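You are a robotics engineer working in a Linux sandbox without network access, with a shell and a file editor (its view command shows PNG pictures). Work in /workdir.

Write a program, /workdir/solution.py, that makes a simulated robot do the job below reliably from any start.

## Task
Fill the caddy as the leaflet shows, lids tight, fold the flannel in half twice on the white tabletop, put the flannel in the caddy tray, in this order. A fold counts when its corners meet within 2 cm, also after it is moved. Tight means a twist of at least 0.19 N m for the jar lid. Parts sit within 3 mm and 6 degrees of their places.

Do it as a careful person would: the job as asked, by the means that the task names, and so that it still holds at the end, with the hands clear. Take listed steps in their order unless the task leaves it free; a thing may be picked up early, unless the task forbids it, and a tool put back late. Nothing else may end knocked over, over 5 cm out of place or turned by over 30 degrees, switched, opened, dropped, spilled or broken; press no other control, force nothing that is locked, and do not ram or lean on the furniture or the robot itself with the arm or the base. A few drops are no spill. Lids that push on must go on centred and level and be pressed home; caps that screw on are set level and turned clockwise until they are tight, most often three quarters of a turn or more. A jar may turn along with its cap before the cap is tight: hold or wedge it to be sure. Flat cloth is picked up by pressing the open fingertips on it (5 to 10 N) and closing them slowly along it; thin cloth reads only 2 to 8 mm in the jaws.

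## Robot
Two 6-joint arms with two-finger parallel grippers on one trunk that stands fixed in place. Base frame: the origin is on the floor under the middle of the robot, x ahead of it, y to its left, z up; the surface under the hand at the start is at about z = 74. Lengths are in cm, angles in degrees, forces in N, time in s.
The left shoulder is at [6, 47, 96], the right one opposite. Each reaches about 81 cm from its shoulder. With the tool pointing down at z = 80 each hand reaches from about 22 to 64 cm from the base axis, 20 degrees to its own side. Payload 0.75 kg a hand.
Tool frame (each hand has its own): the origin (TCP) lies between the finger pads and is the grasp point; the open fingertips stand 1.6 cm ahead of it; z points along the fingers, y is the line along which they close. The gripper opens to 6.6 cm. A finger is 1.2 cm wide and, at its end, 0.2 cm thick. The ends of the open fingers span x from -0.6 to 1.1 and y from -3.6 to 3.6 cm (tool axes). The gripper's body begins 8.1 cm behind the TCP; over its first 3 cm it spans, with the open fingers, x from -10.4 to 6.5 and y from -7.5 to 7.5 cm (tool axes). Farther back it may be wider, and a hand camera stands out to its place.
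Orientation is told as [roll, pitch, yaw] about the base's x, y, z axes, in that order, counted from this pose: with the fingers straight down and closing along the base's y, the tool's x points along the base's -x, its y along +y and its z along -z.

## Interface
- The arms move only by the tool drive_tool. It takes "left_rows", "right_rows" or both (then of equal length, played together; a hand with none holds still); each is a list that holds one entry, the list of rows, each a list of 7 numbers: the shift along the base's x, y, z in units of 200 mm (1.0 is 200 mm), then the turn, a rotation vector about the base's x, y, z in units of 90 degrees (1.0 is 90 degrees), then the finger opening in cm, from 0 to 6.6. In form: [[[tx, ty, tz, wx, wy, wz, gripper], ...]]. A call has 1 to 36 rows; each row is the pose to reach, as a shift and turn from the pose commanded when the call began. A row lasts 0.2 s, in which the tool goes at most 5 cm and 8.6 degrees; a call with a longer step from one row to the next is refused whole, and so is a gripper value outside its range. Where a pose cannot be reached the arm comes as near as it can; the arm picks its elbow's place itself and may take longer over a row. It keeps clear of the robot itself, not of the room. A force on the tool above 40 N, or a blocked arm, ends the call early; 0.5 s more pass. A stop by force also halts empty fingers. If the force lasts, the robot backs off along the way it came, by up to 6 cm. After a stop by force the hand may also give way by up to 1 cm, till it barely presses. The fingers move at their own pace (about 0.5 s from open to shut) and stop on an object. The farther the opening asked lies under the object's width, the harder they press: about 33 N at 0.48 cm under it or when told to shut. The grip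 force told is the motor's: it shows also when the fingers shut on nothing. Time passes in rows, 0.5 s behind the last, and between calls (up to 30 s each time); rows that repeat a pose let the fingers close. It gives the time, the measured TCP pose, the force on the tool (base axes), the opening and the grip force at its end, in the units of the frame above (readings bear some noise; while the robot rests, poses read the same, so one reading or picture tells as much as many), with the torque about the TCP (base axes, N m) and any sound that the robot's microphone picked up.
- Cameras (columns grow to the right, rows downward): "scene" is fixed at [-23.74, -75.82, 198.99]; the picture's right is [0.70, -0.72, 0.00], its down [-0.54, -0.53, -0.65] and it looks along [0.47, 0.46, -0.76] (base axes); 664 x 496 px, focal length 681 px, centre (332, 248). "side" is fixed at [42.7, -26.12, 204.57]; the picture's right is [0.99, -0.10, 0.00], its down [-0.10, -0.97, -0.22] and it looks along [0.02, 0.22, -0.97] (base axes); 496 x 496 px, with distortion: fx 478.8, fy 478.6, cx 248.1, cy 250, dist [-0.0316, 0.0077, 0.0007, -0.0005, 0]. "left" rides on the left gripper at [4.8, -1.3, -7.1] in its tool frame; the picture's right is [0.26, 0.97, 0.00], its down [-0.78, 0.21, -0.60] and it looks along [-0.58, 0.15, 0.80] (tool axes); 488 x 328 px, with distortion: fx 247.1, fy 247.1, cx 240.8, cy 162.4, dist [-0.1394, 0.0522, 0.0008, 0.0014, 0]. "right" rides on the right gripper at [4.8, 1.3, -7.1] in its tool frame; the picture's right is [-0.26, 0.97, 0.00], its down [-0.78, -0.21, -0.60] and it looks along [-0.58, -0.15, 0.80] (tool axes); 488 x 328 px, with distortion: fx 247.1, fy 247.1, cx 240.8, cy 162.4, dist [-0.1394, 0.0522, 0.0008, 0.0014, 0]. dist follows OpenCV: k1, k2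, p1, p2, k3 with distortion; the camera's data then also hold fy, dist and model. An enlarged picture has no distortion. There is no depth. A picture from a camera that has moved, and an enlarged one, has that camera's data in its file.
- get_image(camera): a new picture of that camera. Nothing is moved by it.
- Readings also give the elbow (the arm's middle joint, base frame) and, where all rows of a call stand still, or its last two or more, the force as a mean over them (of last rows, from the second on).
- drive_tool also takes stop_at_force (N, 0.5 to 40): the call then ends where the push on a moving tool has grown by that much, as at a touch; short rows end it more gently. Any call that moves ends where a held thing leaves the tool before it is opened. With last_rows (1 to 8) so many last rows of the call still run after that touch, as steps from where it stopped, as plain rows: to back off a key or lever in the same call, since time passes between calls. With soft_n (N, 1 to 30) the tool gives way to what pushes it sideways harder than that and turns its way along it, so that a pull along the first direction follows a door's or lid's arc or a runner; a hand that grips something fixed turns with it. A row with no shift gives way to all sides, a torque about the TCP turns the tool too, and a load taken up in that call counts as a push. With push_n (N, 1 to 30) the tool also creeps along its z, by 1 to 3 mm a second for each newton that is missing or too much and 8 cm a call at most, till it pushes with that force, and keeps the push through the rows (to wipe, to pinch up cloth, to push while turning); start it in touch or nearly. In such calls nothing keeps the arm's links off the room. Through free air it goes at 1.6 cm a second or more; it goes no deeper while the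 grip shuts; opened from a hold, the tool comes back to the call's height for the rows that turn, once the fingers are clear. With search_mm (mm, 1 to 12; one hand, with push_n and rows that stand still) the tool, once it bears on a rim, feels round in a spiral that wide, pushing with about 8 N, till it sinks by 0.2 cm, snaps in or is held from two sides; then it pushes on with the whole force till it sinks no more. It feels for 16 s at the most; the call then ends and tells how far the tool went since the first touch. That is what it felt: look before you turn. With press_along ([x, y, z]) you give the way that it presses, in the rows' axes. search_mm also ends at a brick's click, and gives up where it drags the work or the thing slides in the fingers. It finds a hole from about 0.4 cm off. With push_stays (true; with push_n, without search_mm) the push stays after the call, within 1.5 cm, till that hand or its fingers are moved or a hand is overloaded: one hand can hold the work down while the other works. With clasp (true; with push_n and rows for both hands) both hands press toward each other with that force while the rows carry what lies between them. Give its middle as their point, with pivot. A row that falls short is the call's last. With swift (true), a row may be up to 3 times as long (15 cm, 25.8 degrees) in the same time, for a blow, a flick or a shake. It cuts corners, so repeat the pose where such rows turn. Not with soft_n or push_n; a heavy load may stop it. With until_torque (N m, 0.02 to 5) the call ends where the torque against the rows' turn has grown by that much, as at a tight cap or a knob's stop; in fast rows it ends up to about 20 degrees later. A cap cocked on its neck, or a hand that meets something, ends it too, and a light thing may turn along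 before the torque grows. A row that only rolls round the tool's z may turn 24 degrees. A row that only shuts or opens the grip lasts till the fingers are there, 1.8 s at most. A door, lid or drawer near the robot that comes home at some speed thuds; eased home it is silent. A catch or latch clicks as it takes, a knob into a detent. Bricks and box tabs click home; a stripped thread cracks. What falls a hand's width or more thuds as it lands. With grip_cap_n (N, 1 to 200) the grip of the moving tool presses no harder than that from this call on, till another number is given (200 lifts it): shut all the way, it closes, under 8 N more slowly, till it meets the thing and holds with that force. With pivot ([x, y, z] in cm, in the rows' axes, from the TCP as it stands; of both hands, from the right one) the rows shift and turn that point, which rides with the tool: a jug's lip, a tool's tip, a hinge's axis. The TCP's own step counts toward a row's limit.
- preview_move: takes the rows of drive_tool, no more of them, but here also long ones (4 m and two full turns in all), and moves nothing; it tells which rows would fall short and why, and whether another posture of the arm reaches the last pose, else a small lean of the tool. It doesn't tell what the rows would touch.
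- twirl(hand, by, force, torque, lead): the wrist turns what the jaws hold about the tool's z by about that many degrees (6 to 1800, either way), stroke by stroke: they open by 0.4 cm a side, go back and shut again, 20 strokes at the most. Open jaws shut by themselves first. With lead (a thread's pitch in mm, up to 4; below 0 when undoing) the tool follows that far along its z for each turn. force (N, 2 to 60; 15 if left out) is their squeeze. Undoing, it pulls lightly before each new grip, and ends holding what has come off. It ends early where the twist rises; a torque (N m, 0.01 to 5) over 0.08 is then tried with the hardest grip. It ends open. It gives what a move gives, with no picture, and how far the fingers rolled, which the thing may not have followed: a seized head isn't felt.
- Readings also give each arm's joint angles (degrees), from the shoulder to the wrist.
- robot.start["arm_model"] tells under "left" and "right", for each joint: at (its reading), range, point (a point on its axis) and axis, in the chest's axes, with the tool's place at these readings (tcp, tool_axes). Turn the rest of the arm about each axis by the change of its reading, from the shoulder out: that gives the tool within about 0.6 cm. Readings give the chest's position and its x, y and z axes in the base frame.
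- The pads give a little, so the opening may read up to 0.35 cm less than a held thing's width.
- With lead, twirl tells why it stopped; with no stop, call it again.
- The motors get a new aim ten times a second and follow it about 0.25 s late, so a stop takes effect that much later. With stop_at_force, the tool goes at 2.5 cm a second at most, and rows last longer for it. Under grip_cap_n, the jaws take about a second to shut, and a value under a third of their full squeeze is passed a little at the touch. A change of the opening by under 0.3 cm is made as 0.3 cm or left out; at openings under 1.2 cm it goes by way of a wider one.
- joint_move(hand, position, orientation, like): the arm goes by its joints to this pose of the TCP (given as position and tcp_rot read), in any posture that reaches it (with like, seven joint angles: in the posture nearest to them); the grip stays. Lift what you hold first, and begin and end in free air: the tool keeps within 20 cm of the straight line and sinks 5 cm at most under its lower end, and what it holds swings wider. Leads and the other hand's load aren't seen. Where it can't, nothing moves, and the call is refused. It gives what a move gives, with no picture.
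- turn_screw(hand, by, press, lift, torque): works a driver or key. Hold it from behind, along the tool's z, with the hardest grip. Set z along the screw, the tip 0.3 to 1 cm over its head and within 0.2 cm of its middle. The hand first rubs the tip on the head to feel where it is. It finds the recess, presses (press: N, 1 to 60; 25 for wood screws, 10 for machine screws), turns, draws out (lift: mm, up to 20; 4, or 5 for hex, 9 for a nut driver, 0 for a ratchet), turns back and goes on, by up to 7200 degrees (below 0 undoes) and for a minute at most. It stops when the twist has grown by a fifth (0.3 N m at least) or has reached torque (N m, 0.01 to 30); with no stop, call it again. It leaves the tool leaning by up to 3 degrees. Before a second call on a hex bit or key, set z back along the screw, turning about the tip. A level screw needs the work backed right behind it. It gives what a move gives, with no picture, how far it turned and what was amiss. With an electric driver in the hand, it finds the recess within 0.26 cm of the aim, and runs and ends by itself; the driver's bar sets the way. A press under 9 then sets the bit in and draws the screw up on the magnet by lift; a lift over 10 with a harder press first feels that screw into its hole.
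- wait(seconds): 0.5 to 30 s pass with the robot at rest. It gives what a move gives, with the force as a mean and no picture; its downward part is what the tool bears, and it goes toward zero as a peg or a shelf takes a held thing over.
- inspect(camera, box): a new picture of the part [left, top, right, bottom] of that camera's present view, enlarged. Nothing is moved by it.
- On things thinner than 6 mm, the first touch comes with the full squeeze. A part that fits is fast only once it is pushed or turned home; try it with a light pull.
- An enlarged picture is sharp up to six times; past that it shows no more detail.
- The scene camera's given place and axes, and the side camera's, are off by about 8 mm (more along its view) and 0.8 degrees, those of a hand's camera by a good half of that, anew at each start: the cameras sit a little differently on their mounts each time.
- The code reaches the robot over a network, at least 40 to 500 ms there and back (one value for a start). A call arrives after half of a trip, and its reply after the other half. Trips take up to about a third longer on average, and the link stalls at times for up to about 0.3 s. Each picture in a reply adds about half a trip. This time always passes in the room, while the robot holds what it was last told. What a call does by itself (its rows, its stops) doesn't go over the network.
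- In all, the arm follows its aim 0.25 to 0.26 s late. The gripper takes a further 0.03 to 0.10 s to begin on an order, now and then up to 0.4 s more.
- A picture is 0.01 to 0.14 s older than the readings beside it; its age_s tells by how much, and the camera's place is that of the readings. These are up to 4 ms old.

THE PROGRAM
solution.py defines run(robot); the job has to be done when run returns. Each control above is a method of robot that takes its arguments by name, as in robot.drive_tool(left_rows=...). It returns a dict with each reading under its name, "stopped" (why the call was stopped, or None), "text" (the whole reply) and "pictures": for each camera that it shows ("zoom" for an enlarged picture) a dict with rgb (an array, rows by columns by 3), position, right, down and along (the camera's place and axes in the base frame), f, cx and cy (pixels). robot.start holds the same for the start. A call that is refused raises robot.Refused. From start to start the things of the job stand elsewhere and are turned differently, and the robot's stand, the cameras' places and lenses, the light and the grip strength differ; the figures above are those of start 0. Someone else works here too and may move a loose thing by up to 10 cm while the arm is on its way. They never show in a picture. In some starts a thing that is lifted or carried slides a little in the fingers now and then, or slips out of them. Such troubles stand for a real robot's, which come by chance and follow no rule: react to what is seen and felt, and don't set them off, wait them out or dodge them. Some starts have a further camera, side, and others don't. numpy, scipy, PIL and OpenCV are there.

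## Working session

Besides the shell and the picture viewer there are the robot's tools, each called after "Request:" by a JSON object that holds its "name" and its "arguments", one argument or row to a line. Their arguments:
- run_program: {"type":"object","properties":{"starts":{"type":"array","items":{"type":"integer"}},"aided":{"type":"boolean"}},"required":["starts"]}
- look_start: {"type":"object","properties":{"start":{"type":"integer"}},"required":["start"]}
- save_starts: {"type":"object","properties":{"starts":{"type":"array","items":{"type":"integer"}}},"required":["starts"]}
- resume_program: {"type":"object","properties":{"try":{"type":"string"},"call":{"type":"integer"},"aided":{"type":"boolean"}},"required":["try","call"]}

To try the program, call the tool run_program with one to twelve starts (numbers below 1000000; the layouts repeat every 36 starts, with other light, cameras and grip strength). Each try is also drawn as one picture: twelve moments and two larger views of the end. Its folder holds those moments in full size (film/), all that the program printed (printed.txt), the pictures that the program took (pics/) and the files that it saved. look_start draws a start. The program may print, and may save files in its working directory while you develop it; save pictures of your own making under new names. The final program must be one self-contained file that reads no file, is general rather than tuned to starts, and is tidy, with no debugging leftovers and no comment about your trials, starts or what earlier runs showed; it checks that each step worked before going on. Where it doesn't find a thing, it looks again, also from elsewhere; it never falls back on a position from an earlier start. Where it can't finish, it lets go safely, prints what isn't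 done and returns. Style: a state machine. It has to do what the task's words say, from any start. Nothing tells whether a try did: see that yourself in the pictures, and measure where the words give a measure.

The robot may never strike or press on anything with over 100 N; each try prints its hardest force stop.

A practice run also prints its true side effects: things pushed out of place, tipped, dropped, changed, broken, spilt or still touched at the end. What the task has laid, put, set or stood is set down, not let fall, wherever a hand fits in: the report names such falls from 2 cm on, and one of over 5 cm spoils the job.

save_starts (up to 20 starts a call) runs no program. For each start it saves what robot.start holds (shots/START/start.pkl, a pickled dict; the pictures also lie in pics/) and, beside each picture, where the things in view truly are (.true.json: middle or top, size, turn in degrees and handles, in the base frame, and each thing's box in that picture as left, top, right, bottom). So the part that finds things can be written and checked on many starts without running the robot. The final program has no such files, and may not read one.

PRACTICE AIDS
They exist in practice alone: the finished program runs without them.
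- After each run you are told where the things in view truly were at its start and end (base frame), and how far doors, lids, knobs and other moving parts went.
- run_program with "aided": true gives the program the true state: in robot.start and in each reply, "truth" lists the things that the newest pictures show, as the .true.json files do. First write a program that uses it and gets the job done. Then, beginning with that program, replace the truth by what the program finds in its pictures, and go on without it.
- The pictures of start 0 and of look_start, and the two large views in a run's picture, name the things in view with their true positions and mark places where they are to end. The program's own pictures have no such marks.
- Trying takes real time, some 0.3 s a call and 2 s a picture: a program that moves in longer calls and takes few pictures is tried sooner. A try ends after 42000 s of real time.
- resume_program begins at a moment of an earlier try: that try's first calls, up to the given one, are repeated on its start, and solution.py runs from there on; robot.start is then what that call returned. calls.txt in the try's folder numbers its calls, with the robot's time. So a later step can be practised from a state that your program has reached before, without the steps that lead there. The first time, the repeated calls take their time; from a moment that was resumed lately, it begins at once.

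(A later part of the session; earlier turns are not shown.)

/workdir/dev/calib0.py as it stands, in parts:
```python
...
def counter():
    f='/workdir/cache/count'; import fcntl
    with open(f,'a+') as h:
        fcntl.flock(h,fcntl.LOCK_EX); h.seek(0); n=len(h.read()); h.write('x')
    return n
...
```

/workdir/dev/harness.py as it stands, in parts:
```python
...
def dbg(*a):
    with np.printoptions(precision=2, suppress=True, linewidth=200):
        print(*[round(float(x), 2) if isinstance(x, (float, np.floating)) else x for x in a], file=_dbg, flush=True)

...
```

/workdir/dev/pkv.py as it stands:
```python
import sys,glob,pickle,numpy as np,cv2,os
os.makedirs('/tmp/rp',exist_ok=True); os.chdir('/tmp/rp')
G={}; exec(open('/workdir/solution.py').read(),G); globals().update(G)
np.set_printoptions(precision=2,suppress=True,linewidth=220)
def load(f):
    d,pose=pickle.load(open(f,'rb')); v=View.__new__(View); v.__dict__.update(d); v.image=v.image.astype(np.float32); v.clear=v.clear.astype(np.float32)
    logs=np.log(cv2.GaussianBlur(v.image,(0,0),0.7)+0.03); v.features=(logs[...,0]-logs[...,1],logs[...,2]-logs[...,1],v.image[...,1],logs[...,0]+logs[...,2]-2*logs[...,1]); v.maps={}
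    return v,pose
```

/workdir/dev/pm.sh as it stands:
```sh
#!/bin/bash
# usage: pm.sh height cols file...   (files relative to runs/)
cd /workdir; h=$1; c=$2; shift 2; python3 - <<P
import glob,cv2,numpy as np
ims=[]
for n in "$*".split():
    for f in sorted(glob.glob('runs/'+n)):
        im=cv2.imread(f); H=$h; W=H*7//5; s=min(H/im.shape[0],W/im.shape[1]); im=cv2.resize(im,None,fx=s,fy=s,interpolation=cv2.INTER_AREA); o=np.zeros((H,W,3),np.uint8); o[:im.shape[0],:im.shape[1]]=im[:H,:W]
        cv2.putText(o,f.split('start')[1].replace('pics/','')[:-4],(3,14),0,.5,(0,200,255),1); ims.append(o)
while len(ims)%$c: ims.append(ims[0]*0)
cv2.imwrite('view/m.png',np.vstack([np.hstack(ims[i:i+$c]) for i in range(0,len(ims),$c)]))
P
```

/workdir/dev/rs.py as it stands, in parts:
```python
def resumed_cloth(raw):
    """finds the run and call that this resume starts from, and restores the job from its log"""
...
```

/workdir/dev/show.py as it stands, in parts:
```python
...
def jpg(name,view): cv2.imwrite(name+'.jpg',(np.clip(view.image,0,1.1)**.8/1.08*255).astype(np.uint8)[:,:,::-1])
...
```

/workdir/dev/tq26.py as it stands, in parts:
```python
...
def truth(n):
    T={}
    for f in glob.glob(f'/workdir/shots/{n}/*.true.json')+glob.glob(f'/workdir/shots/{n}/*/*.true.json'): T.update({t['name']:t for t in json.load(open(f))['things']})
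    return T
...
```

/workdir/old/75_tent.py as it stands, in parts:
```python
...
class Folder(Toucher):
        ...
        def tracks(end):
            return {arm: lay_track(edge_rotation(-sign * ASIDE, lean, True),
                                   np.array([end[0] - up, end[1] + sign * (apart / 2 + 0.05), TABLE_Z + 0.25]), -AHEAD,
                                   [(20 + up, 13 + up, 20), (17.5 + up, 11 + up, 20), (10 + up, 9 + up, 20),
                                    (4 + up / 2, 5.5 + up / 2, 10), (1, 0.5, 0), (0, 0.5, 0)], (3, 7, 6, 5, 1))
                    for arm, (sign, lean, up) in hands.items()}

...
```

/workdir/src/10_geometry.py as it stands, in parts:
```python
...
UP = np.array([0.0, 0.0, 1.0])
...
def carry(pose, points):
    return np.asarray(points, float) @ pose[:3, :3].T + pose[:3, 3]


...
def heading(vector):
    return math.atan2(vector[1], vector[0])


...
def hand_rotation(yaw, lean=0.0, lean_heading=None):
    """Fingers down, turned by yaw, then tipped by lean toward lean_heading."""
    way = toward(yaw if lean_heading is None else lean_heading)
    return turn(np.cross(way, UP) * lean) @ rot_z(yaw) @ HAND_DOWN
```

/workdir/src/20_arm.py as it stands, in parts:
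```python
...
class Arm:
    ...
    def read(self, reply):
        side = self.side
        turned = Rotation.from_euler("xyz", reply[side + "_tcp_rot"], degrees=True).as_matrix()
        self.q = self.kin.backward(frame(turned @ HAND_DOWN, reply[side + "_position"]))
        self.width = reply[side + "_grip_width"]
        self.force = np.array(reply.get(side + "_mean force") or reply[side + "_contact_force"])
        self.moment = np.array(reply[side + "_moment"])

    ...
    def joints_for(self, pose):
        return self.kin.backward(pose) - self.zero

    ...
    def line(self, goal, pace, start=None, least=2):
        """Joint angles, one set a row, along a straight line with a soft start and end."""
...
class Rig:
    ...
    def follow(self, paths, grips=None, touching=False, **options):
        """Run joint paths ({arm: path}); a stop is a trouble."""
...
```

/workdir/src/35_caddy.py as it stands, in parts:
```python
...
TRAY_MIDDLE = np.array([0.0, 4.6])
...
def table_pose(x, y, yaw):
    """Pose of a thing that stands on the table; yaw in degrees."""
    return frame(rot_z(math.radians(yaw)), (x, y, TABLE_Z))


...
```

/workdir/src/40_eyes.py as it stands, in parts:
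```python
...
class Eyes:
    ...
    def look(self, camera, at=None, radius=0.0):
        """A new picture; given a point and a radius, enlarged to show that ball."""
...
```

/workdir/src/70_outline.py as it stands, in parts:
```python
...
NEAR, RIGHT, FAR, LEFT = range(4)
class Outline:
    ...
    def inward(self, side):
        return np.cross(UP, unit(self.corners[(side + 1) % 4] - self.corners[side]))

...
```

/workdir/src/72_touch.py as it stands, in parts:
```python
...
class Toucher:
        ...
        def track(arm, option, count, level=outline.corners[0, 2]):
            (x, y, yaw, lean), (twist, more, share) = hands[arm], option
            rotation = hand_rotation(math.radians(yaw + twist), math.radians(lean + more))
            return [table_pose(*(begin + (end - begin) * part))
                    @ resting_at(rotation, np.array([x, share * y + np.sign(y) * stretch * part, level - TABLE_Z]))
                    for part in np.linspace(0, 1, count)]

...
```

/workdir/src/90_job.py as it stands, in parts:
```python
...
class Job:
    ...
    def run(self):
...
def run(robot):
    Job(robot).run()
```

```bash
cd /workdir && for d in runs/161_* runs/162_*; do echo -n "${d#runs/*start}: "; tr '\n' ' ' < $d/debug.txt | grep -oE "ramp [0-9.]+ Q( [-0-9.]+){2}|clamp [0-9.]+ Q-tip( [-0-9.]+){3}|yaw [-0-9]+|miss[LR]( [-0-9.]+){3}|end SPREAD [0-9.]+ Q-E( [-0-9.]+){3}| R Q-E[^|]*Rm( [-0-9.]+){3}" | sed -E 's/ R Q-E.*Rm/Rm/' | tr '\n' '|'; echo; done | grep miss; sed -n 95,250p src/20_arm.py
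```

```text
10021: ramp 0.27 Q -0.1 1.5|clamp 0.24 Q-tip -2.5 -2.0 2.1|yaw 3|missL -0.3 -0.5 0.2|missR -0.4 0.9 0.8|Rm 4.8 -0.0 1.4|end SPREAD 1.49 Q-E -0.4 0.9 0.4|
10022: ramp 0.28 Q -0.1 1.1|clamp 0.24 Q-tip -2.0 -2.6 2.3|yaw 9|missL -0.1 -0.3 0.2|missR -0.3 0.5 0.6|Rm 4.1 0.7 2.4|end SPREAD 1.14 Q-E 0.2 0.4 0.4|
10023: ramp 0.26 Q -0.1 1.8|clamp 0.26 Q-tip -2.4 -2.2 2.1|yaw 5|missL -0.5 -0.6 0.4|missR -0.4 0.6 0.7|Rm 4.8 0.0 1.4|end SPREAD 1.62 Q-E -0.5 0.4 0.9|
10024: ramp 0.26 Q -0.1 1.9|clamp 0.26 Q-tip -3.1 -1.8 2.5|yaw 2|missL -0.6 -0.7 0.3|missR -0.6 0.7 0.5|Rm 4.9 -0.2 1.5|end SPREAD 1.09 Q-E -0.5 0.3 0.5|
10025: ramp 0.26 Q 0.1 2.1|clamp 0.22 Q-tip -1.9 -0.1 2.1|yaw 2|missL -0.2 -0.3 0.1|missR 0.0 0.8 0.6|Rm 5.2 -0.1 1.5|end SPREAD 2.55 Q-E 0.4 2.2 0.5|
10026: ramp 0.23 Q 0.0 1.4|clamp 0.27 Q-tip -2.6 -1.9 2.3|yaw 3|missL -0.2 -0.6 0.3|missR -0.1 0.9 0.7|Rm 4.8 -0.0 1.2|end SPREAD 0.94 Q-E -0.2 0.5 0.5|
10027: ramp 0.25 Q -0.1 1.7|clamp 0.25 Q-tip -2.7 -2.4 2.1|yaw 5|missL -0.4 -0.6 0.2|missR -0.3 1.1 0.8|Rm 4.6 0.2 1.4|end SPREAD 1.55 Q-E -0.3 1.2 0.4|
10029: ramp 0.26 Q -0.0 1.9|clamp 0.24 Q-tip -2.4 -1.2 2.2|yaw 3|missL -0.3 -0.5 0.4|missR -0.1 1.0 0.8|Rm 5.0 -0.1 1.4|end SPREAD 1.22 Q-E -0.2 0.9 0.5|
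10030: ramp 0.25 Q 0.0 2.0|clamp 0.25 Q-tip -2.7 -1.3 2.6|yaw 2|missL -0.3 -0.5 0.3|missR -0.3 0.8 0.4|Rm 5.0 -0.3 1.2|end SPREAD 1.19 Q-E -0.6 0.6 0.4|
10031: ramp 0.22 Q -0.2 1.8|clamp 0.24 Q-tip -2.1 -1.6 2.0|yaw 8|missL -0.2 -0.5 0.3|missR -0.6 0.6 0.6|Rm 5.2 0.8 3.4|end SPREAD 1.68 Q-E -0.4 1.1 0.5|
10034: ramp 0.27 Q 0.1 2.1|clamp 0.23 Q-tip -2.8 -1.5 2.2|yaw 3|missL -0.2 -0.4 -0.0|missR -0.0 1.1 0.9|Rm 4.7 0.4 1.5|end SPREAD 1.35 Q-E 0.3 1.0 0.5|
10035: ramp 0.26 Q -0.1 1.6|clamp 0.26 Q-tip -3.0 -1.1 2.6|yaw 1|missL -0.2 -0.3 0.4|missR 0.0 0.7 0.5|Rm 5.0 -0.3 1.2|end SPREAD 1.32 Q-E 0.0 1.0 0.5|
10036: ramp 0.34 Q -0.2 0.7|clamp 0.27 Q-tip -2.9 -1.1 2.4|yaw 7|missL -0.1 -0.5 0.3|missR -0.7 0.7 0.5|Rm 4.3 0.4 1.2|end SPREAD 1.97 Q-E -0.9 0.9 1.0|
10037: ramp 0.22 Q -0.3 2.1|clamp 0.22 Q-tip -3.5 -1.6 2.2|yaw 9|missL -0.1 -0.3 0.3|missR -0.3 0.4 0.8|Rm 4.2 -0.2 -0.2|end SPREAD 0.95 Q-E -0.6 0.3 0.2|
10038: ramp 0.24 Q 0.0 2.2|clamp 0.24 Q-tip -3.6 -1.5 2.9|yaw 6|missL -0.3 -0.6 0.3|missR -0.0 0.6 0.1|Rm 4.7 -0.1 1.2|end SPREAD 1.63 Q-E 0.6 1.2 0.4|
10041: ramp 0.25 Q -0.1 0.3|clamp 0.22 Q-tip -2.6 -0.9 2.4|yaw 8|missL -0.2 -0.3 0.1|missR -0.6 0.3 0.2|Rm 4.3 -0.0 0.6|end SPREAD 3.20 Q-E -2.1 -0.5 1.2|
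10042: ramp 0.26 Q -0.0 1.8|clamp 0.26 Q-tip -2.6 -1.2 2.3|yaw -0|missL -0.3 -0.5 0.3|missR -0.6 1.1 0.7|Rm 4.6 0.1 1.7|end SPREAD 1.41 Q-E -0.2 0.8 0.4|
10043: ramp 0.23 Q 0.0 1.2|clamp 0.27 Q-tip -2.9 -1.2 2.1|yaw 1|missL -0.2 -0.4 0.3|missR -0.3 0.6 0.6|Rm 4.8 -0.4 1.2|end SPREAD 1.61 Q-E -0.2 1.1 0.4|
10044: ramp 0.24 Q 0.2 2.1|clamp 0.24 Q-tip -2.6 -0.9 2.3|yaw 3|missL -0.3 -0.4 0.0|missR 0.1 0.9 0.7|Rm 5.0 0.0 1.4|end SPREAD 1.18 Q-E 0.5 0.8 0.4|
        q1, begin = self.joints_for(goal), self.pose_at(q0)
        shift = goal[:3, 3] - begin[:3, 3]
        tip = swing(begin[:3, 2], goal[:3, 2])
        turning = math.degrees(length(tip) + abs(q1[5] - q0[5]) / 2)
        count = max(least, math.ceil(1.3 * max(length(shift) / pace, turning / min(7.0, 3 * pace))))
        steps = np.minimum(np.minimum(np.arange(1, count + 1), np.arange(count, 0, -1)),
                           max(1.0, count / 4))
        path = []
        for part in np.cumsum(steps) / steps.sum():
            pose = frame(turn(tip * part) @ begin[:3, :3], begin[:3, 3] + shift * part)
            path.append(np.append(self.joints_for(pose)[:5], q0[5] + (q1[5] - q0[5]) * part))
        return path

    def route(self, goals, pace):
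        path = []
        for goal in goals:
            path += self.line(goal, pace, path[-1] if path else None)
        return path

    def commands(self, path):
        """Joint commands that make the joints follow the path despite sag and friction."""
        middle, half = self.slack(self.q)
        side = np.clip((self.lag - middle) / half, -1, 1)
        result, before = [], self.q
        for q in path:
            side = np.clip(side + (q - before) / math.radians(0.04), -1, 1)
            middle, half = self.slack(q)
            result.append(q + middle + half * side)
            before = q
        return result

    def pressing(self, command, force):
        """The command, moved on so far that the fingertips bear down with that force."""
        return command + self.GIVE * self.kin.torques(command, -force * UP, carry(self.kin.forward(command), TIP))

    def relax(self, gain):
        """In free air the lag lies within the slack: draw the estimate toward it."""
        middle, half = self.slack(self.q)
        self.lag += gain * (np.clip(self.lag, middle - half, middle + half) - self.lag)


class Rig:
    """Both arms, and the calls that move them."""

    def __init__(self, robot):
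        self.robot = robot
        self.left = Arm("left", robot.start)
        self.right = Arm("right", robot.start)
        self.arms = (self.left, self.right)

    def other(self, arm):
        return self.right if arm is self.left else self.left

    def call(self, name, **arguments):
        aims = [arm.q + arm.lag for arm in self.arms]
        reply = getattr(self.robot, name)(**arguments)
        for arm, aim in zip(self.arms, aims):
            arm.read(reply)
            arm.lag = aim - arm.q
        return reply

    def play(self, commands, grips=None, **options):
        """Send joint commands ({arm: one a row}); returns why the arms stopped early, or None."""
        arms = list(commands)
        count = max(len(commands[arm]) for arm in arms)
        tracks = {}
        for arm in arms:
            grip = np.atleast_1d((grips or {}).get(arm, arm.grip))
            tracks[arm] = np.array([np.append(commands[arm][min(k, len(commands[arm]) - 1)],
                                              grip[min(k, len(grip) - 1)]) for k in range(count)])
        tracks = self.subdivide(tracks)
        while len(tracks[arms[0]]):
            rows = {arm: self.rows(arm, tracks[arm][:36]) for arm in arms}
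            count = min(len(some) for some in rows.values())
            reply = self.call("drive_tool", **{arm.side + "_rows": [rows[arm][:count]] for arm in arms},
                              **options)
            for arm in arms:
                arm.grip = float(tracks[arm][count - 1, 6])
                arm.lag = tracks[arm][count - 1, :6] - arm.q
                tracks[arm] = tracks[arm][count:]
            if reply["stopped"]:
                for arm in arms:
                    arm.lag = np.zeros(6)
                return reply["stopped"]
            if "out of reach" in reply["text"]:
                for arm in arms:
                    arm.lag = arm.slack(arm.q)[0]
                return "a hand is out of reach"
        return None

    @staticmethod
    def subdivide(tracks):
        """Put in rows wherever a step would be longer than the robot takes."""
        last = {arm: np.append(arm.q + arm.lag, tracks[arm][0, 6]) for arm in tracks}
        result = {arm: [] for arm in tracks}
        for rows in zip(*tracks.values()):
            need = 1
            for arm, row in zip(tracks, rows):
                step = inverse(arm.kin.forward(last[arm])) @ arm.kin.forward(row)
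                need = max(need, math.ceil(length(step[:3, 3]) / 4.6),
                           math.ceil(math.degrees(length(turn_of(step[:3, :3]))) / 8.0))
            for arm, row in zip(tracks, rows):
                result[arm] += list(np.linspace(last[arm], row, need + 1)[1:])
                last[arm] = row
        return {arm: np.array(rows) for arm, rows in result.items()}

    @staticmethod
    def rows(arm, track):
        """The track's first rows, as far as they stay within a half turn."""
        base, rows = arm.kin.forward(arm.q + arm.lag), []
        for row in track:
            pose = arm.kin.forward(row)
            turned = np.degrees(turn_of(pose[:3, :3] @ base[:3, :3].T))
            if length(turned) > 170:
                break
            rows.append([float(v) for v in (*(pose[:3, 3] - base[:3, 3]) / 20, *turned / 90,
                                            np.clip(row[6], 0, Arm.OPEN))])
        return rows

    def follow(self, paths, grips=None, touching=False, **options):
        """Run joint paths ({arm: path}); a stop is a trouble."""
        stop = self.play({arm: arm.commands(path) for arm, path in paths.items()}, grips, **options)
        if stop:
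            raise Trouble(stop)
        if not touching:
            for arm in paths:
                arm.relax(0.6)

    def move(self, arm, *goals, pace=3.5, grip=None, touching=False):
        self.follow({arm: arm.route(goals, pace)}, None if grip is None else {arm: grip}, touching)

    def move_all(self, goals, pace=3.5, grip=None, touching=False):
        """Move the hands at once, each to its goal ({arm: pose})."""
        self.follow({arm: arm.line(goal, pace) for arm, goal in goals.items()},
                    None if grip is None else dict.fromkeys(goals, grip), touching)

    def settle(self, arm, goal, tip=0.0, within=0.05, tries=6):
        """Correct the hand until the point that far ahead of the TCP is on its goal."""
        for attempt in range(tries + 1):
            miss = carry(goal, tip * UP) - carry(arm.pose, tip * UP)
            if (length(miss[:2]) < within and abs(miss[2]) < 3 * within) or arm.force[2] > 18 or attempt == tries:
                return length(miss[:2])
            self.follow({arm: arm.line(goal, 1.0, least=3)})

    def press(self, arm, goal, force, pace=0.6):
        """Move to the goal and bear down there; returns how far the hand stays above it."""
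        commands = arm.commands(arm.line(goal, pace, least=3))
        forces = np.linspace(0, force, 2 + math.ceil(force / 4))[1:]
        stop = self.play({arm: commands + [arm.pressing(commands[-1], f) for f in forces]})
        if stop:
            raise Trouble(stop)
        return arm.place[2] - goal[2, 3]

    def set_grip(self, arm, width, rows=2, **options):
        widths = np.linspace(arm.grip, width, rows + 1)[1:] if rows > 2 else width
        return self.play({arm: [arm.q + arm.lag] * rows}, {arm: widths}, **options)
```

```bash
cd /workdir && python3 - <<'P'
import cv2,numpy as np
def g(n,c=None,H=460):
    im=cv2.imread('runs/164_start10041/'+n+'.jpg')
    if c: h,w=im.shape[:2]; im=im[int(c[1]*h):int(c[3]*h),int(c[0]*w):int(c[2]*w)]
    return cv2.resize(im,(int(H*1.25),H))
cv2.imwrite('view/m.png',np.vstack([np.hstack([g('lslid1'),g('grip'),g('ramp')]),np.hstack([g('clamp'),g('laid',(.25,.28,.88,.78)),g('end',(.2,.33,.83,.83))])]))
P
```

```text
(no output)
```

View /workdir/view/m.png

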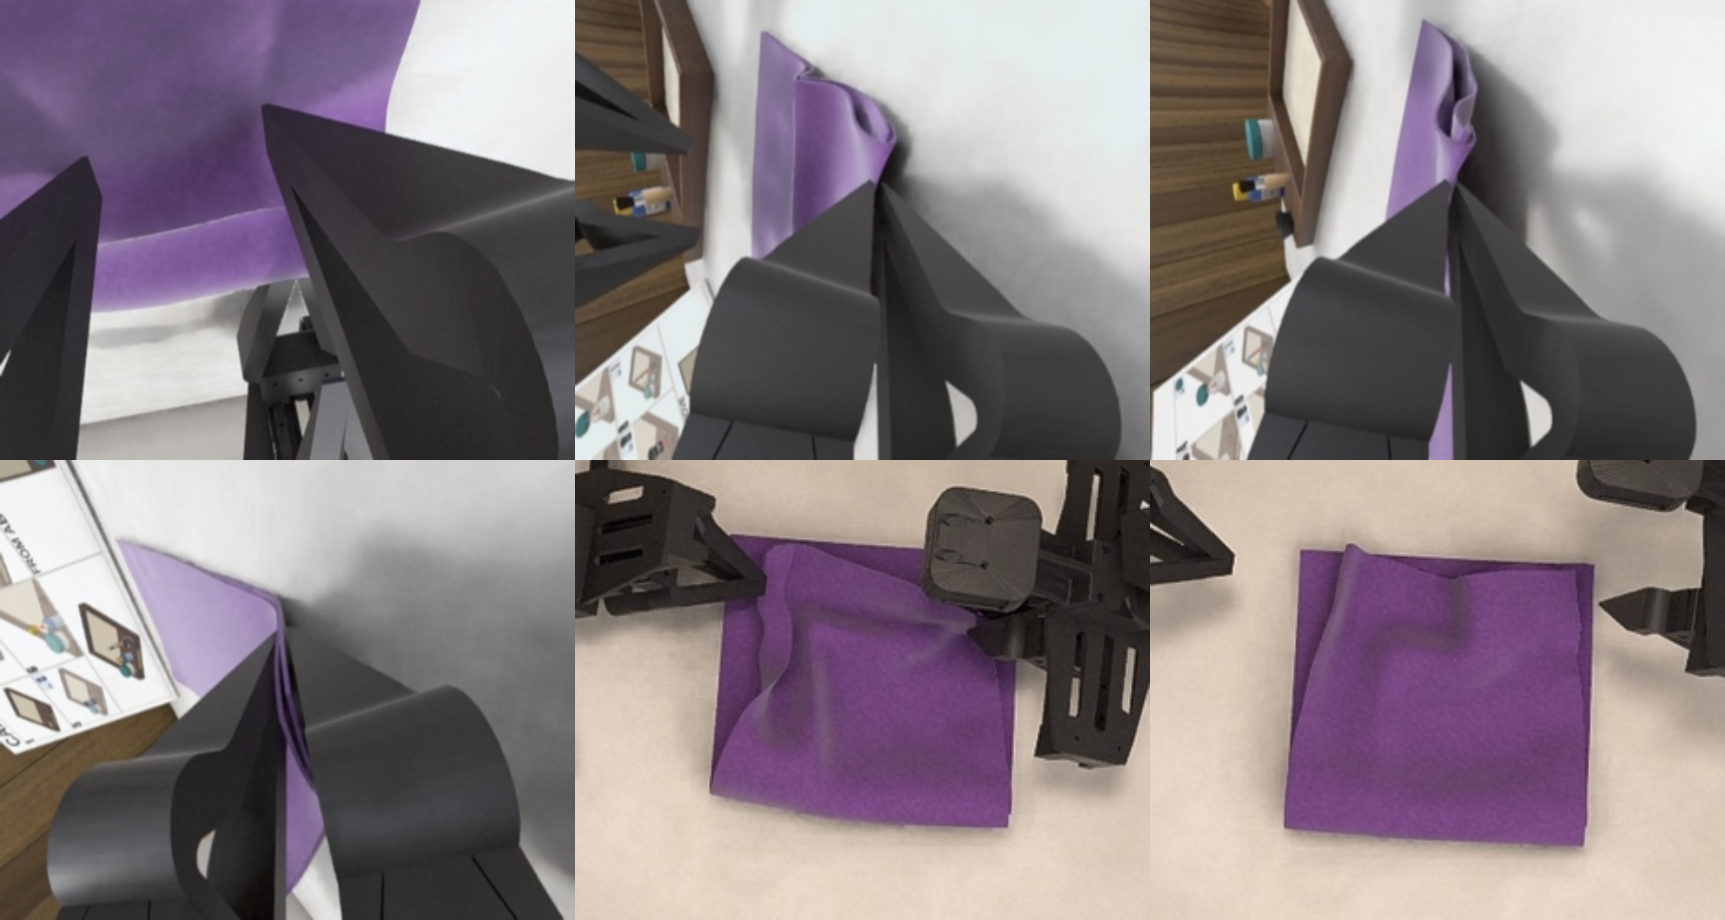

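```bash
cd /workdir && cat dev/exp90.py; grep -n "def counter" -A8 dev/*.py | head -20; cat dev/mk2.sh; sed -n 1,94p src/20_arm.py
```

```text
def entry_test(robot,job,v):
    F=job.folder; rig=job.rig; left,right=rig.arms; job.view_flannel(); strip=job.flannel
    along, across = strip.inward(RIGHT), strip.inward(NEAR)
    def holding(strip):
        a,c=v.get('hold') or (4.5,7)
        return hand_rotation(heading(-across),math.radians(30),heading(-across)), strip.corners[1]+a*along+c*across+0.2*UP
    F.come_over({left: spatula_at(across, strip.corners[1] + 4 * along + 14 * UP, 5.0, 24), right: shifted(resting_at(*holding(strip)),14*UP+5*across)}, 5.0)
    strip = F.look_down(left, strip, (RIGHT, NEAR, FAR)); C0=np.array(robot.truth['flannel']['own_corners']); near=np.argsort(C0[:,0])[:2]
    along, across = strip.inward(RIGHT), strip.inward(NEAR)
    points = strip.corners[1] + np.array(v.get('path',[[8.5, -1.2],[6.0, 1.2], [2.2, 2.6]])) @ [along, across]
    lean,force=v.get('lean',58),v.get('force',1.5)
    rig.move(left, spatula_at(across, points[0] + 8 * UP, 5.0, lean-6))
    if v.get('hold'): hold,_=F.land({right:holding(strip)},4.0,3.0)
    F.slip_under(left, across, points, 5.0, lean, force)
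    jpg('y1',job.eyes.look('left',left.tip,4)); C=np.array(robot.truth['flannel']['own_corners'])
    dbg('X width',left.width,'moved',(C-C0)[near].ravel())
    if left.width>0.38:
        for k in range(2):
            rig.move(left,shifted(left.pose,0.8*UP),pace=1.0,touching=True)
            rig.set_grip(left, 1.6, 4); rig.move(left,shifted(left.pose,-0.5*across),pace=1.0,touching=True); F.shut({left: left.q + left.lag}, 1)
            jpg('y%d'%(k+2),job.eyes.look('left',left.tip,4)); dbg('X again',left.width)
def main(raw):
    robot,job=resumed_cloth(raw); V=eval(open('/workdir/cache/var').read()); v=V[counter()%len(V)]; dbg('VAR',v)
    if job.folds==1: return entry_test(robot,job,v)
    job.TRIES=1; job.run()
dev/calib0.py:11:def counter():
dev/calib0.py-12-    f='/workdir/cache/count'; import fcntl
dev/calib0.py-13-    with open(f,'a+') as h:
dev/calib0.py-14-        fcntl.flock(h,fcntl.LOCK_EX); h.seek(0); n=len(h.read()); h.write('x')
dev/calib0.py-15-    return n
dev/calib0.py-16-def resumed_job(raw,run):
dev/calib0.py-17-    robot=Logged(raw); now=robot.start; robot.start=_pk.load(open('/workdir/runs/%s/log.pkl'%run,'rb'))[3]
dev/calib0.py-18-    for c,p in robot.start['pictures'].items():
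dev/calib0.py-19-        f='/workdir/runs/%s/pics/000_%s.png'%(run,c)
#!/bin/bash
cd /workdir; rm -f cache/count; cat src/*.py dev/harness.py dev/calib0.py dev/show.py "$@" > solution.py; python3 -m py_compile solution.py && echo ok
TIP = np.array([0.0, 0.0, 1.6])


class Arm:
    """One arm: where it truly is, and which commands take it to a pose.

    The joints read off by constant angles (zero) and the camera sits a little
    off its given place (mount); both are found by calibration. Each joint also
    rests beside its command, by its sag under gravity and by its friction.
    """

    OPEN = 6.6
    SAG = np.radians([0.0, 0.14, 0.11, 0.42, 0.40, 0.0])
    FRICTION = np.radians([0.14, 0.19, 0.10, 0.15, 0.18, 0.16])
    GIVE = np.radians([0.14, 0.14, 0.11, 0.42, 0.40, 0.40])
    LOAD_FRICTION = np.radians([0.0, 0.08, 0.08, 0.0, 0.0, 0.0])

    def __init__(self, side, start):
        self.side = side
        self.kin = Kinematics(start["arm_model"][side], np.array(start["chest position"]))
        self.read(start)
        self.zero = np.zeros(6)
        self.given_mount = inverse(self.kin.forward(self.q)) @ given_pose(start["pictures"][side])
        self.mount = self.given_mount
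        self.lag = self.slack(self.q)[0]
        self.grip = self.OPEN

    def read(self, reply):
        side = self.side
        turned = Rotation.from_euler("xyz", reply[side + "_tcp_rot"], degrees=True).as_matrix()
        self.q = self.kin.backward(frame(turned @ HAND_DOWN, reply[side + "_position"]))
        self.width = reply[side + "_grip_width"]
        self.force = np.array(reply.get(side + "_mean force") or reply[side + "_contact_force"])
        self.moment = np.array(reply[side + "_moment"])

    @property
    def pose(self):
        return self.pose_at(self.q)

    @property
    def place(self):
        return self.pose[:3, 3]

    @property
    def tip(self):
        """The point between the fingertips."""
        return carry(self.pose, TIP)

    @property
    def lowest(self):
        """The height of the fingertips' lowest corner."""
        corners = [TIP + (x, side * (self.width / 2 + 0.1), 0) for x in (-0.6, 0.6) for side in (-1, 1)]
        return carry(self.pose, corners)[:, 2].min()

    @property
    def at_ease(self):
        """The command that keeps the arm where it is without pressing."""
        return self.q + self.slack(self.q)[0]

    def pose_at(self, q):
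        return self.kin.forward(q + self.zero)

    def joints_for(self, pose):
        return self.kin.backward(pose) - self.zero

    def reaches(self, pose, elbow=32.0, twist=80.0):
        """Whether the pose is in reach, clear of joint limits and of a stretched elbow."""
        q = self.joints_for(pose)
        margin = np.radians([5, 3, 3, 175 - twist, 4, 6])
        return bool(np.all(q > self.kin.low + margin) and np.all(q < self.kin.high - margin)
                    and math.radians(elbow) < q[2] < math.radians(152) and q[4] > 0.25)

    def drawn_in(self, pose):
        """The pose, moved toward the shoulder as far as it takes to come within reach."""
        way = -toward(self.bearing(pose[:3, 3]))
        options = [shifted(pose, step * way) for step in np.arange(0.0, 10.0, 0.5)]
        return next((option for option in options if self.joints_for(option)[2] > math.radians(24)), pose)

    def bearing(self, point):
        return heading(point - self.kin.shoulder)

    def slack(self, q):
        """Middle and half width of the band in which a command moves no joint."""
        pose, axes, pivots = self.kin.chain(q)
        weights = ((7.8, (pivots[1] + pivots[2]) / 2, 2), (7.8, (pivots[2] + pivots[3]) / 2, 3),
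                   (8.8, pivots[4] + 9.0 * pose[:3, 2] - 1.5 * pose[:3, 0], 6))
        load = np.zeros(6)
        for weight, point, joints in weights:
            load[:joints] += (axes * np.cross((point - pivots) / 100, -weight * UP)).sum(1)[:joints]
        return -self.SAG * load, self.FRICTION + self.LOAD_FRICTION * np.abs(load)

    def line(self, goal, pace, start=None, least=2):
        """Joint angles, one set a row, along a straight line with a soft start and end."""
        q0 = self.q if start is None else start
```

```bash
cd /workdir && cat > dev/exp93.py <<'E'
class Enough(Exception): pass
def main(raw):
    global spy_fold
    robot,job=resumed_cloth(raw); V=eval(open('/workdir/cache/var').read()); v=V[counter()%len(V)]; dbg('VAR',v); F=job.folder
    for k,x in v.items(): setattr(F,k,x)
    if 'pin' in v:
        a,c,lean=v['pin']
        F.pinning_place=lambda strip:(hand_rotation(heading(-strip.inward(NEAR)), math.radians(lean)), strip.corners[1] + a * strip.inward(RIGHT) + c * strip.inward(NEAR) + 0.2 * UP)
    old=spy_fold
    def spy(me,label,what=None):
        old(me,label,what)
        if label==v.get('stop'): raise Enough
    spy_fold=spy
    if job.folds==2:
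        lay=F.lay
        def watched(tracks,way):
            (arm,track),=tracks.items(); c=robot.truth['caddy']; M=carry(table_pose(*c['centre'][:2],c['yaw']),[*TRAY_MIDDLE,0]); a=0
            for b in np.linspace(1,len(track),6).astype(int):
                F.rig.follow({arm:(arm.line(track[0],1.5) if not a else [])+[arm.joints_for(p) for p in track[a:b]]}); a=b
                jpg('lay%02d'%b,F.eyes.look('scene',M+4*UP-4*way,17)); C=np.array(robot.truth['flannel']['own_corners'])[F._u]-M
                dbg('LAY',b,-C@way,C@np.cross(UP,way),C[:,2])
            lay({arm:track[-1:]},way)
        if v.get('watch',0): F.lay=watched
    job.TRIES=v.get('tries',1)
    try: job.run()
    except Enough: pass
E
cat > cache/var <<'E'
[dict(stop='ramp',UNDER_FOLD=((12,-0.8),(2.5,1.0),(9,2.4),(2.2,4.2),(2.2,2.7),(3.7,3.5))),
 dict(stop='ramp',UNDER_FOLD=((9,-0.8),(2.0,0.6),(7,1.2),(2.0,2.0),(7,2.8),(2.2,4.0),(2.2,2.7),(3.7,3.5))),
 dict(stop='ramp',UNDER_FOLD=((-1.5,-0.4),(8,1.6),(2.2,4.0),(2.2,2.7),(3.7,3.5))),
]
E
dev/mk2.sh dev/rs.py dev/exp93.py
```

```text
ok
```

Request:
{"name": "resume_program", "arguments": {
  "try": "162_start10041",
  "call": 578,
  "aided": true
}}

```text
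start 10041: the program ran to its end; ended at 997 s after 28 calls; force stops 0; side effects: flannel is still touched; picture: runs/166_start10041/film.png
truly, at the start (base frame, cm): caddy middle [46.9, -31.1, 75.5], turned 70.0 degrees; soaking jar middle [32.6, 27.9, 76.8], turned -9.0 degrees; ring sieve middle [32.9, 40.0, 76.3], turned 20.0 degrees; silver wash bottle middle [48.6, 54.3, 78.5], turned 135.0 degrees; eye loupe middle [44.2, 34.2, 76.2], turned -122.0 degrees; ring brush middle [26.3, 32.2, 78.5], turned -59.0 degrees; jar lid middle [54.0, 41.6, 74.7], turned 42.0 degrees; bottle cap middle [50.0, 23.3, 75.0], turned -127.0 degrees; flannel middle [47.0, 6.3, 74.2], its own corners [[30.8, 19.1, 74.1], [33.6, -9.3, 74.3], [63.2, -6.6, 74.1], [60.5, 21.9, 74.1]], 97% lying open; white tabletop top [56.2, 7.5, 74.0], turned -90.0 degrees; caddy tray top [42.6, -29.5, 74.8], turned 70.0 degrees
truly, at the end (base frame, cm): caddy middle [46.9, -31.1, 75.5], turned 70.0 degrees; soaking jar middle [54.1, -40.4, 77.6], turned -129.0 degrees; silver wash bottle middle [58.5, -34.4, 79.3], turned 34.0 degrees; eye loupe middle [60.7, -28.2, 77.0], turned 38.0 degrees; ring brush middle [54.8, -29.7, 79.4], turned -165.0 degrees; jar lid middle [54.1, -40.4, 80.0], turned -19.0 degrees; bottle cap middle [58.5, -34.4, 83.4], turned 164.0 degrees; flannel middle [46.8, 0.4, 75.1], its own corners [[61.3, -6.6, 74.1], [31.5, -4.9, 74.1], [31.4, -5.0, 74.3], [61.2, -7.2, 74.2]], 48% lying open; white tabletop top [56.2, 7.5, 74.0], turned -90.0 degrees; caddy tray top [42.6, -29.5, 74.8], turned 70.0 degrees; leaflet middle [77.1, -5.0, 87.3], turned -91.0 degrees
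```

```bash
cd /workdir; tail -n +4 runs/166*/debug.txt; dev/pm.sh 300 3 166_*/{lslid1,grip,ramp}.jpg
```

```text
DOWN left [0.88 0.81 0.44 0.  ] [0.47 0.35 0.23 0.67]

F2SLID left [ 3.4 -4.9 -7.5] [-0.16  0.03 -0.12]
SCOOP left -0.18 0.25
 | grip 0.25 Q 0.0 0.5 | ramp 0.25 Q -0.1 2.1
```

View /workdir/view/m.png

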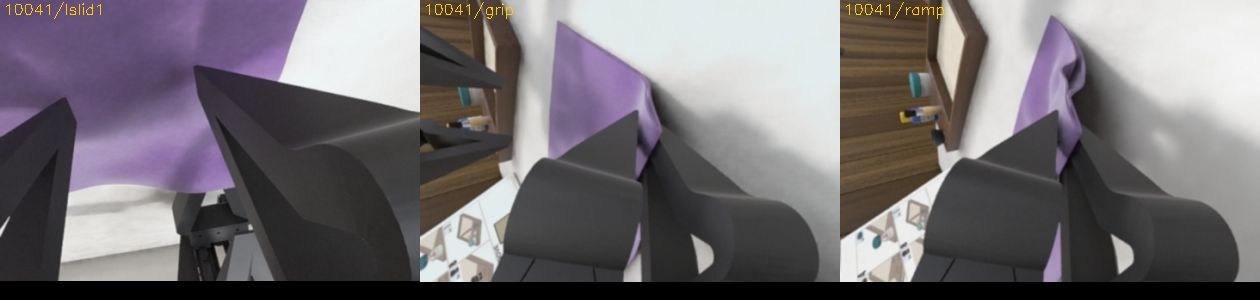

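```bash
cd /workdir && python3 dev/tq35.py 2>&1 | cut -c1-170 | tail -46
```

```text
t7203 grip [2.82 1.19] E [4.07 2.08] true [4.58 2.5 ] z 1.4 QE [ 0.08 -1.25] Em [-0.11  0.19]
t7204 grip [2.74 1.84] E [5.   1.45] true [5.22 2.38] z 1.6 QE [-0.48 -0.29] Em [0.09 0.11]
t7211 grip [2.5  2.32] E [5.12 1.8 ] true [4.62 2.6 ] z 1.7 QE [-0.73 -0.31] Em [-0.12  0.19]
t7212 grip [2.82 2.35] E [4.78 2.09] true [4.98 2.15] z 1.3 QE [-0.99 -0.13] Em [-0.22  0.23]
t7213 grip [2.89 2.14] E [4.54 2.2 ] true [4.57 2.4 ] z 1.5 QE [-0.06 -0.56] Em [0.2  0.06]
t7217 grip [2.93 2.12] E [3.76 2.64] true [4.74 3.  ] z 1.3 QE [ 0.95 -1.02] Em [-0.01  0.15]
t7224 grip [3.01 1.73] E [4.16 2.24] true [4.19 3.23] z 1.5 QE [ 0.14 -0.8 ] Em [0.1  0.25]
t7232 grip [2.85 2.03] E [4.04 2.49] true [3.84 2.41] z 1.6 QE [ 0.26 -0.7 ] Em [0.05 0.1 ]
t7234 grip [2.79 1.94] E [4.13 2.73] true [3.87 2.59] z 1.5 QE [ 0.13 -0.65] Em [0.05 0.  ]
t7235 grip [2.75 2.15] E [5.22 1.74] true [4.9 2.6] z 1.7 QE [-0.69 -0.33] Em [-0.42  0.53]
10008 grip [2.93 2.34] E [5.   2.37] true [4.79 2.26] z 1.5 QE [-0.6  -0.56] Em [0.29 0.13]
10011 grip [2.87 1.83] E [4.47 2.22] true [4.89 2.81] z 1.2 QE [-0.11 -1.32] Em [-0.19  0.38]
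10015 grip [2.89 2.15] E [4.72 2.22] true [4.38 2.64] z 1.5 QE [-0.47 -0.3 ] Em [0. 0.]
10021 grip [2.81 1.81] E [5.07 2.19] true [5.1 2.5] z 1.6 QE [-0.29 -0.97] Em [0.19 0.11]
10022 grip [2.88 3.13] E [4.19 2.53] true [4.88 2.98] z 1.4 QE [ 0.27 -0.41] Em [-0.04  0.25]
10023 grip [2.83 2.39] E [4.39 2.24] true [4.59 2.39] z 1.5 QE [-0.41 -0.44] Em [0.08 0.21]
10024 grip [3.01 1.85] E [4.53 2.22] true [4.22 2.43] z 1.3 QE [-0.48 -0.32] Em [0.03 0.35]
10025 grip [2.85 0.32] E [4.05 2.35] true [4.76 2.04] z 1.4 QE [ 0.48 -2.13] Em [-0.05  0.1 ]
10026 grip [2.76 2.67] E [4.45 2.39] true [4.51 2.47] z 1.5 QE [-0.12 -0.51] Em [0.4  0.02]
10027 grip [2.73 1.76] E [4.92 2.15] true [4.35 3.29] z 1.6 QE [-0.24 -1.18] Em [0.29 0.13]
10029 grip [2.72 1.95] E [4.61 2.36] true [4.65 2.12] z 1.6 QE [-0.14 -0.96] Em [0.29 0.12]
10030 grip [3.22 1.76] E [4.49 2.35] true [4.88 2.32] z 1.2 QE [-0.58 -0.62] Em [0.25 0.01]
10031 grip [2.74 1.89] E [4.51 2.16] true [5.1  2.41] z 1.5 QE [-0.26 -1.09] Em [-0.36  0.41]
10034 grip [2.62 1.5 ] E [4.37 1.88] true [4.03 2.89] z 1.7 QE [ 0.37 -0.98] Em [0.25 0.02]
10035 grip [2.69 1.8 ] E [4.27 1.99] true [3.54 2.1 ] z 1.3 QE [ 0.04 -1.05] Em [-0.51  0.18]
10036 grip [3.13 1.07] E [4.76 1.52] true [4.45 1.38] z 1.3 QE [-0.83 -1.01] Em [-0.34  0.31]
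10037 grip [2.76 1.65] E [4.74 0.94] true [4.03 2.18] z 1.5 QE [-0.55 -0.39] Em [0.09 0.06]
10038 grip [3.25 1.52] E [3.71 2.27] true [3.2  2.76] z 0.9 QE [ 0.72 -1.13] Em [-0.09 -0.11]
10041 grip [2.97 1.7 ] E [5.11 1.46] true [5.44 1.4 ] z 0.9 QE [-2.2   0.13] Em [ 0.63 -0.1 ]
10042 grip [2.58 1.76] E [4.81 2.19] true [4.42 1.97] z 1.5 QE [-0.26 -0.8 ] Em [0. 0.]
10043 grip [2.76 1.78] E [4.33 2.02] true [3.99 2.42] z 1.4 QE [-0.17 -1.06] Em [-0.11  0.2 ]
10044 grip [2.63 1.57] E [4.06 1.89] true [3.74 1.86] z 1.6 QE [ 0.5  -0.77] Em [0.15 0.01]
[ 2.84  1.87  4.51  2.11  4.29  2.35  1.44 -0.21 -0.75] [0.16 0.48 0.4  0.37 0.38 0.41 0.18 0.57 0.43]
7 [2] [-1.16  5.01] 0.34
7 [4] [-1.37  5.67] 0.23
7 [0, 2] [-0.96 -1.26  8.2 ] 0.31
7 [0, 2, 6] [ 0.2  -1.31  1.55  2.91] 0.24
7 [0, 1, 2, 3, 6] [ 0.09 -0.09 -1.22  0.15  1.47  2.77] 0.23
8 [1] [ 0.59 -1.85] 0.33
8 [3] [-0.34 -0.03] 0.42
8 [1, 3] [ 0.71 -0.59 -0.83] 0.25
8 [1, 5] [ 0.74 -0.56 -0.82] 0.25
8 [1, 3, 6] [ 0.74 -0.6  -0.36 -0.35] 0.24
```

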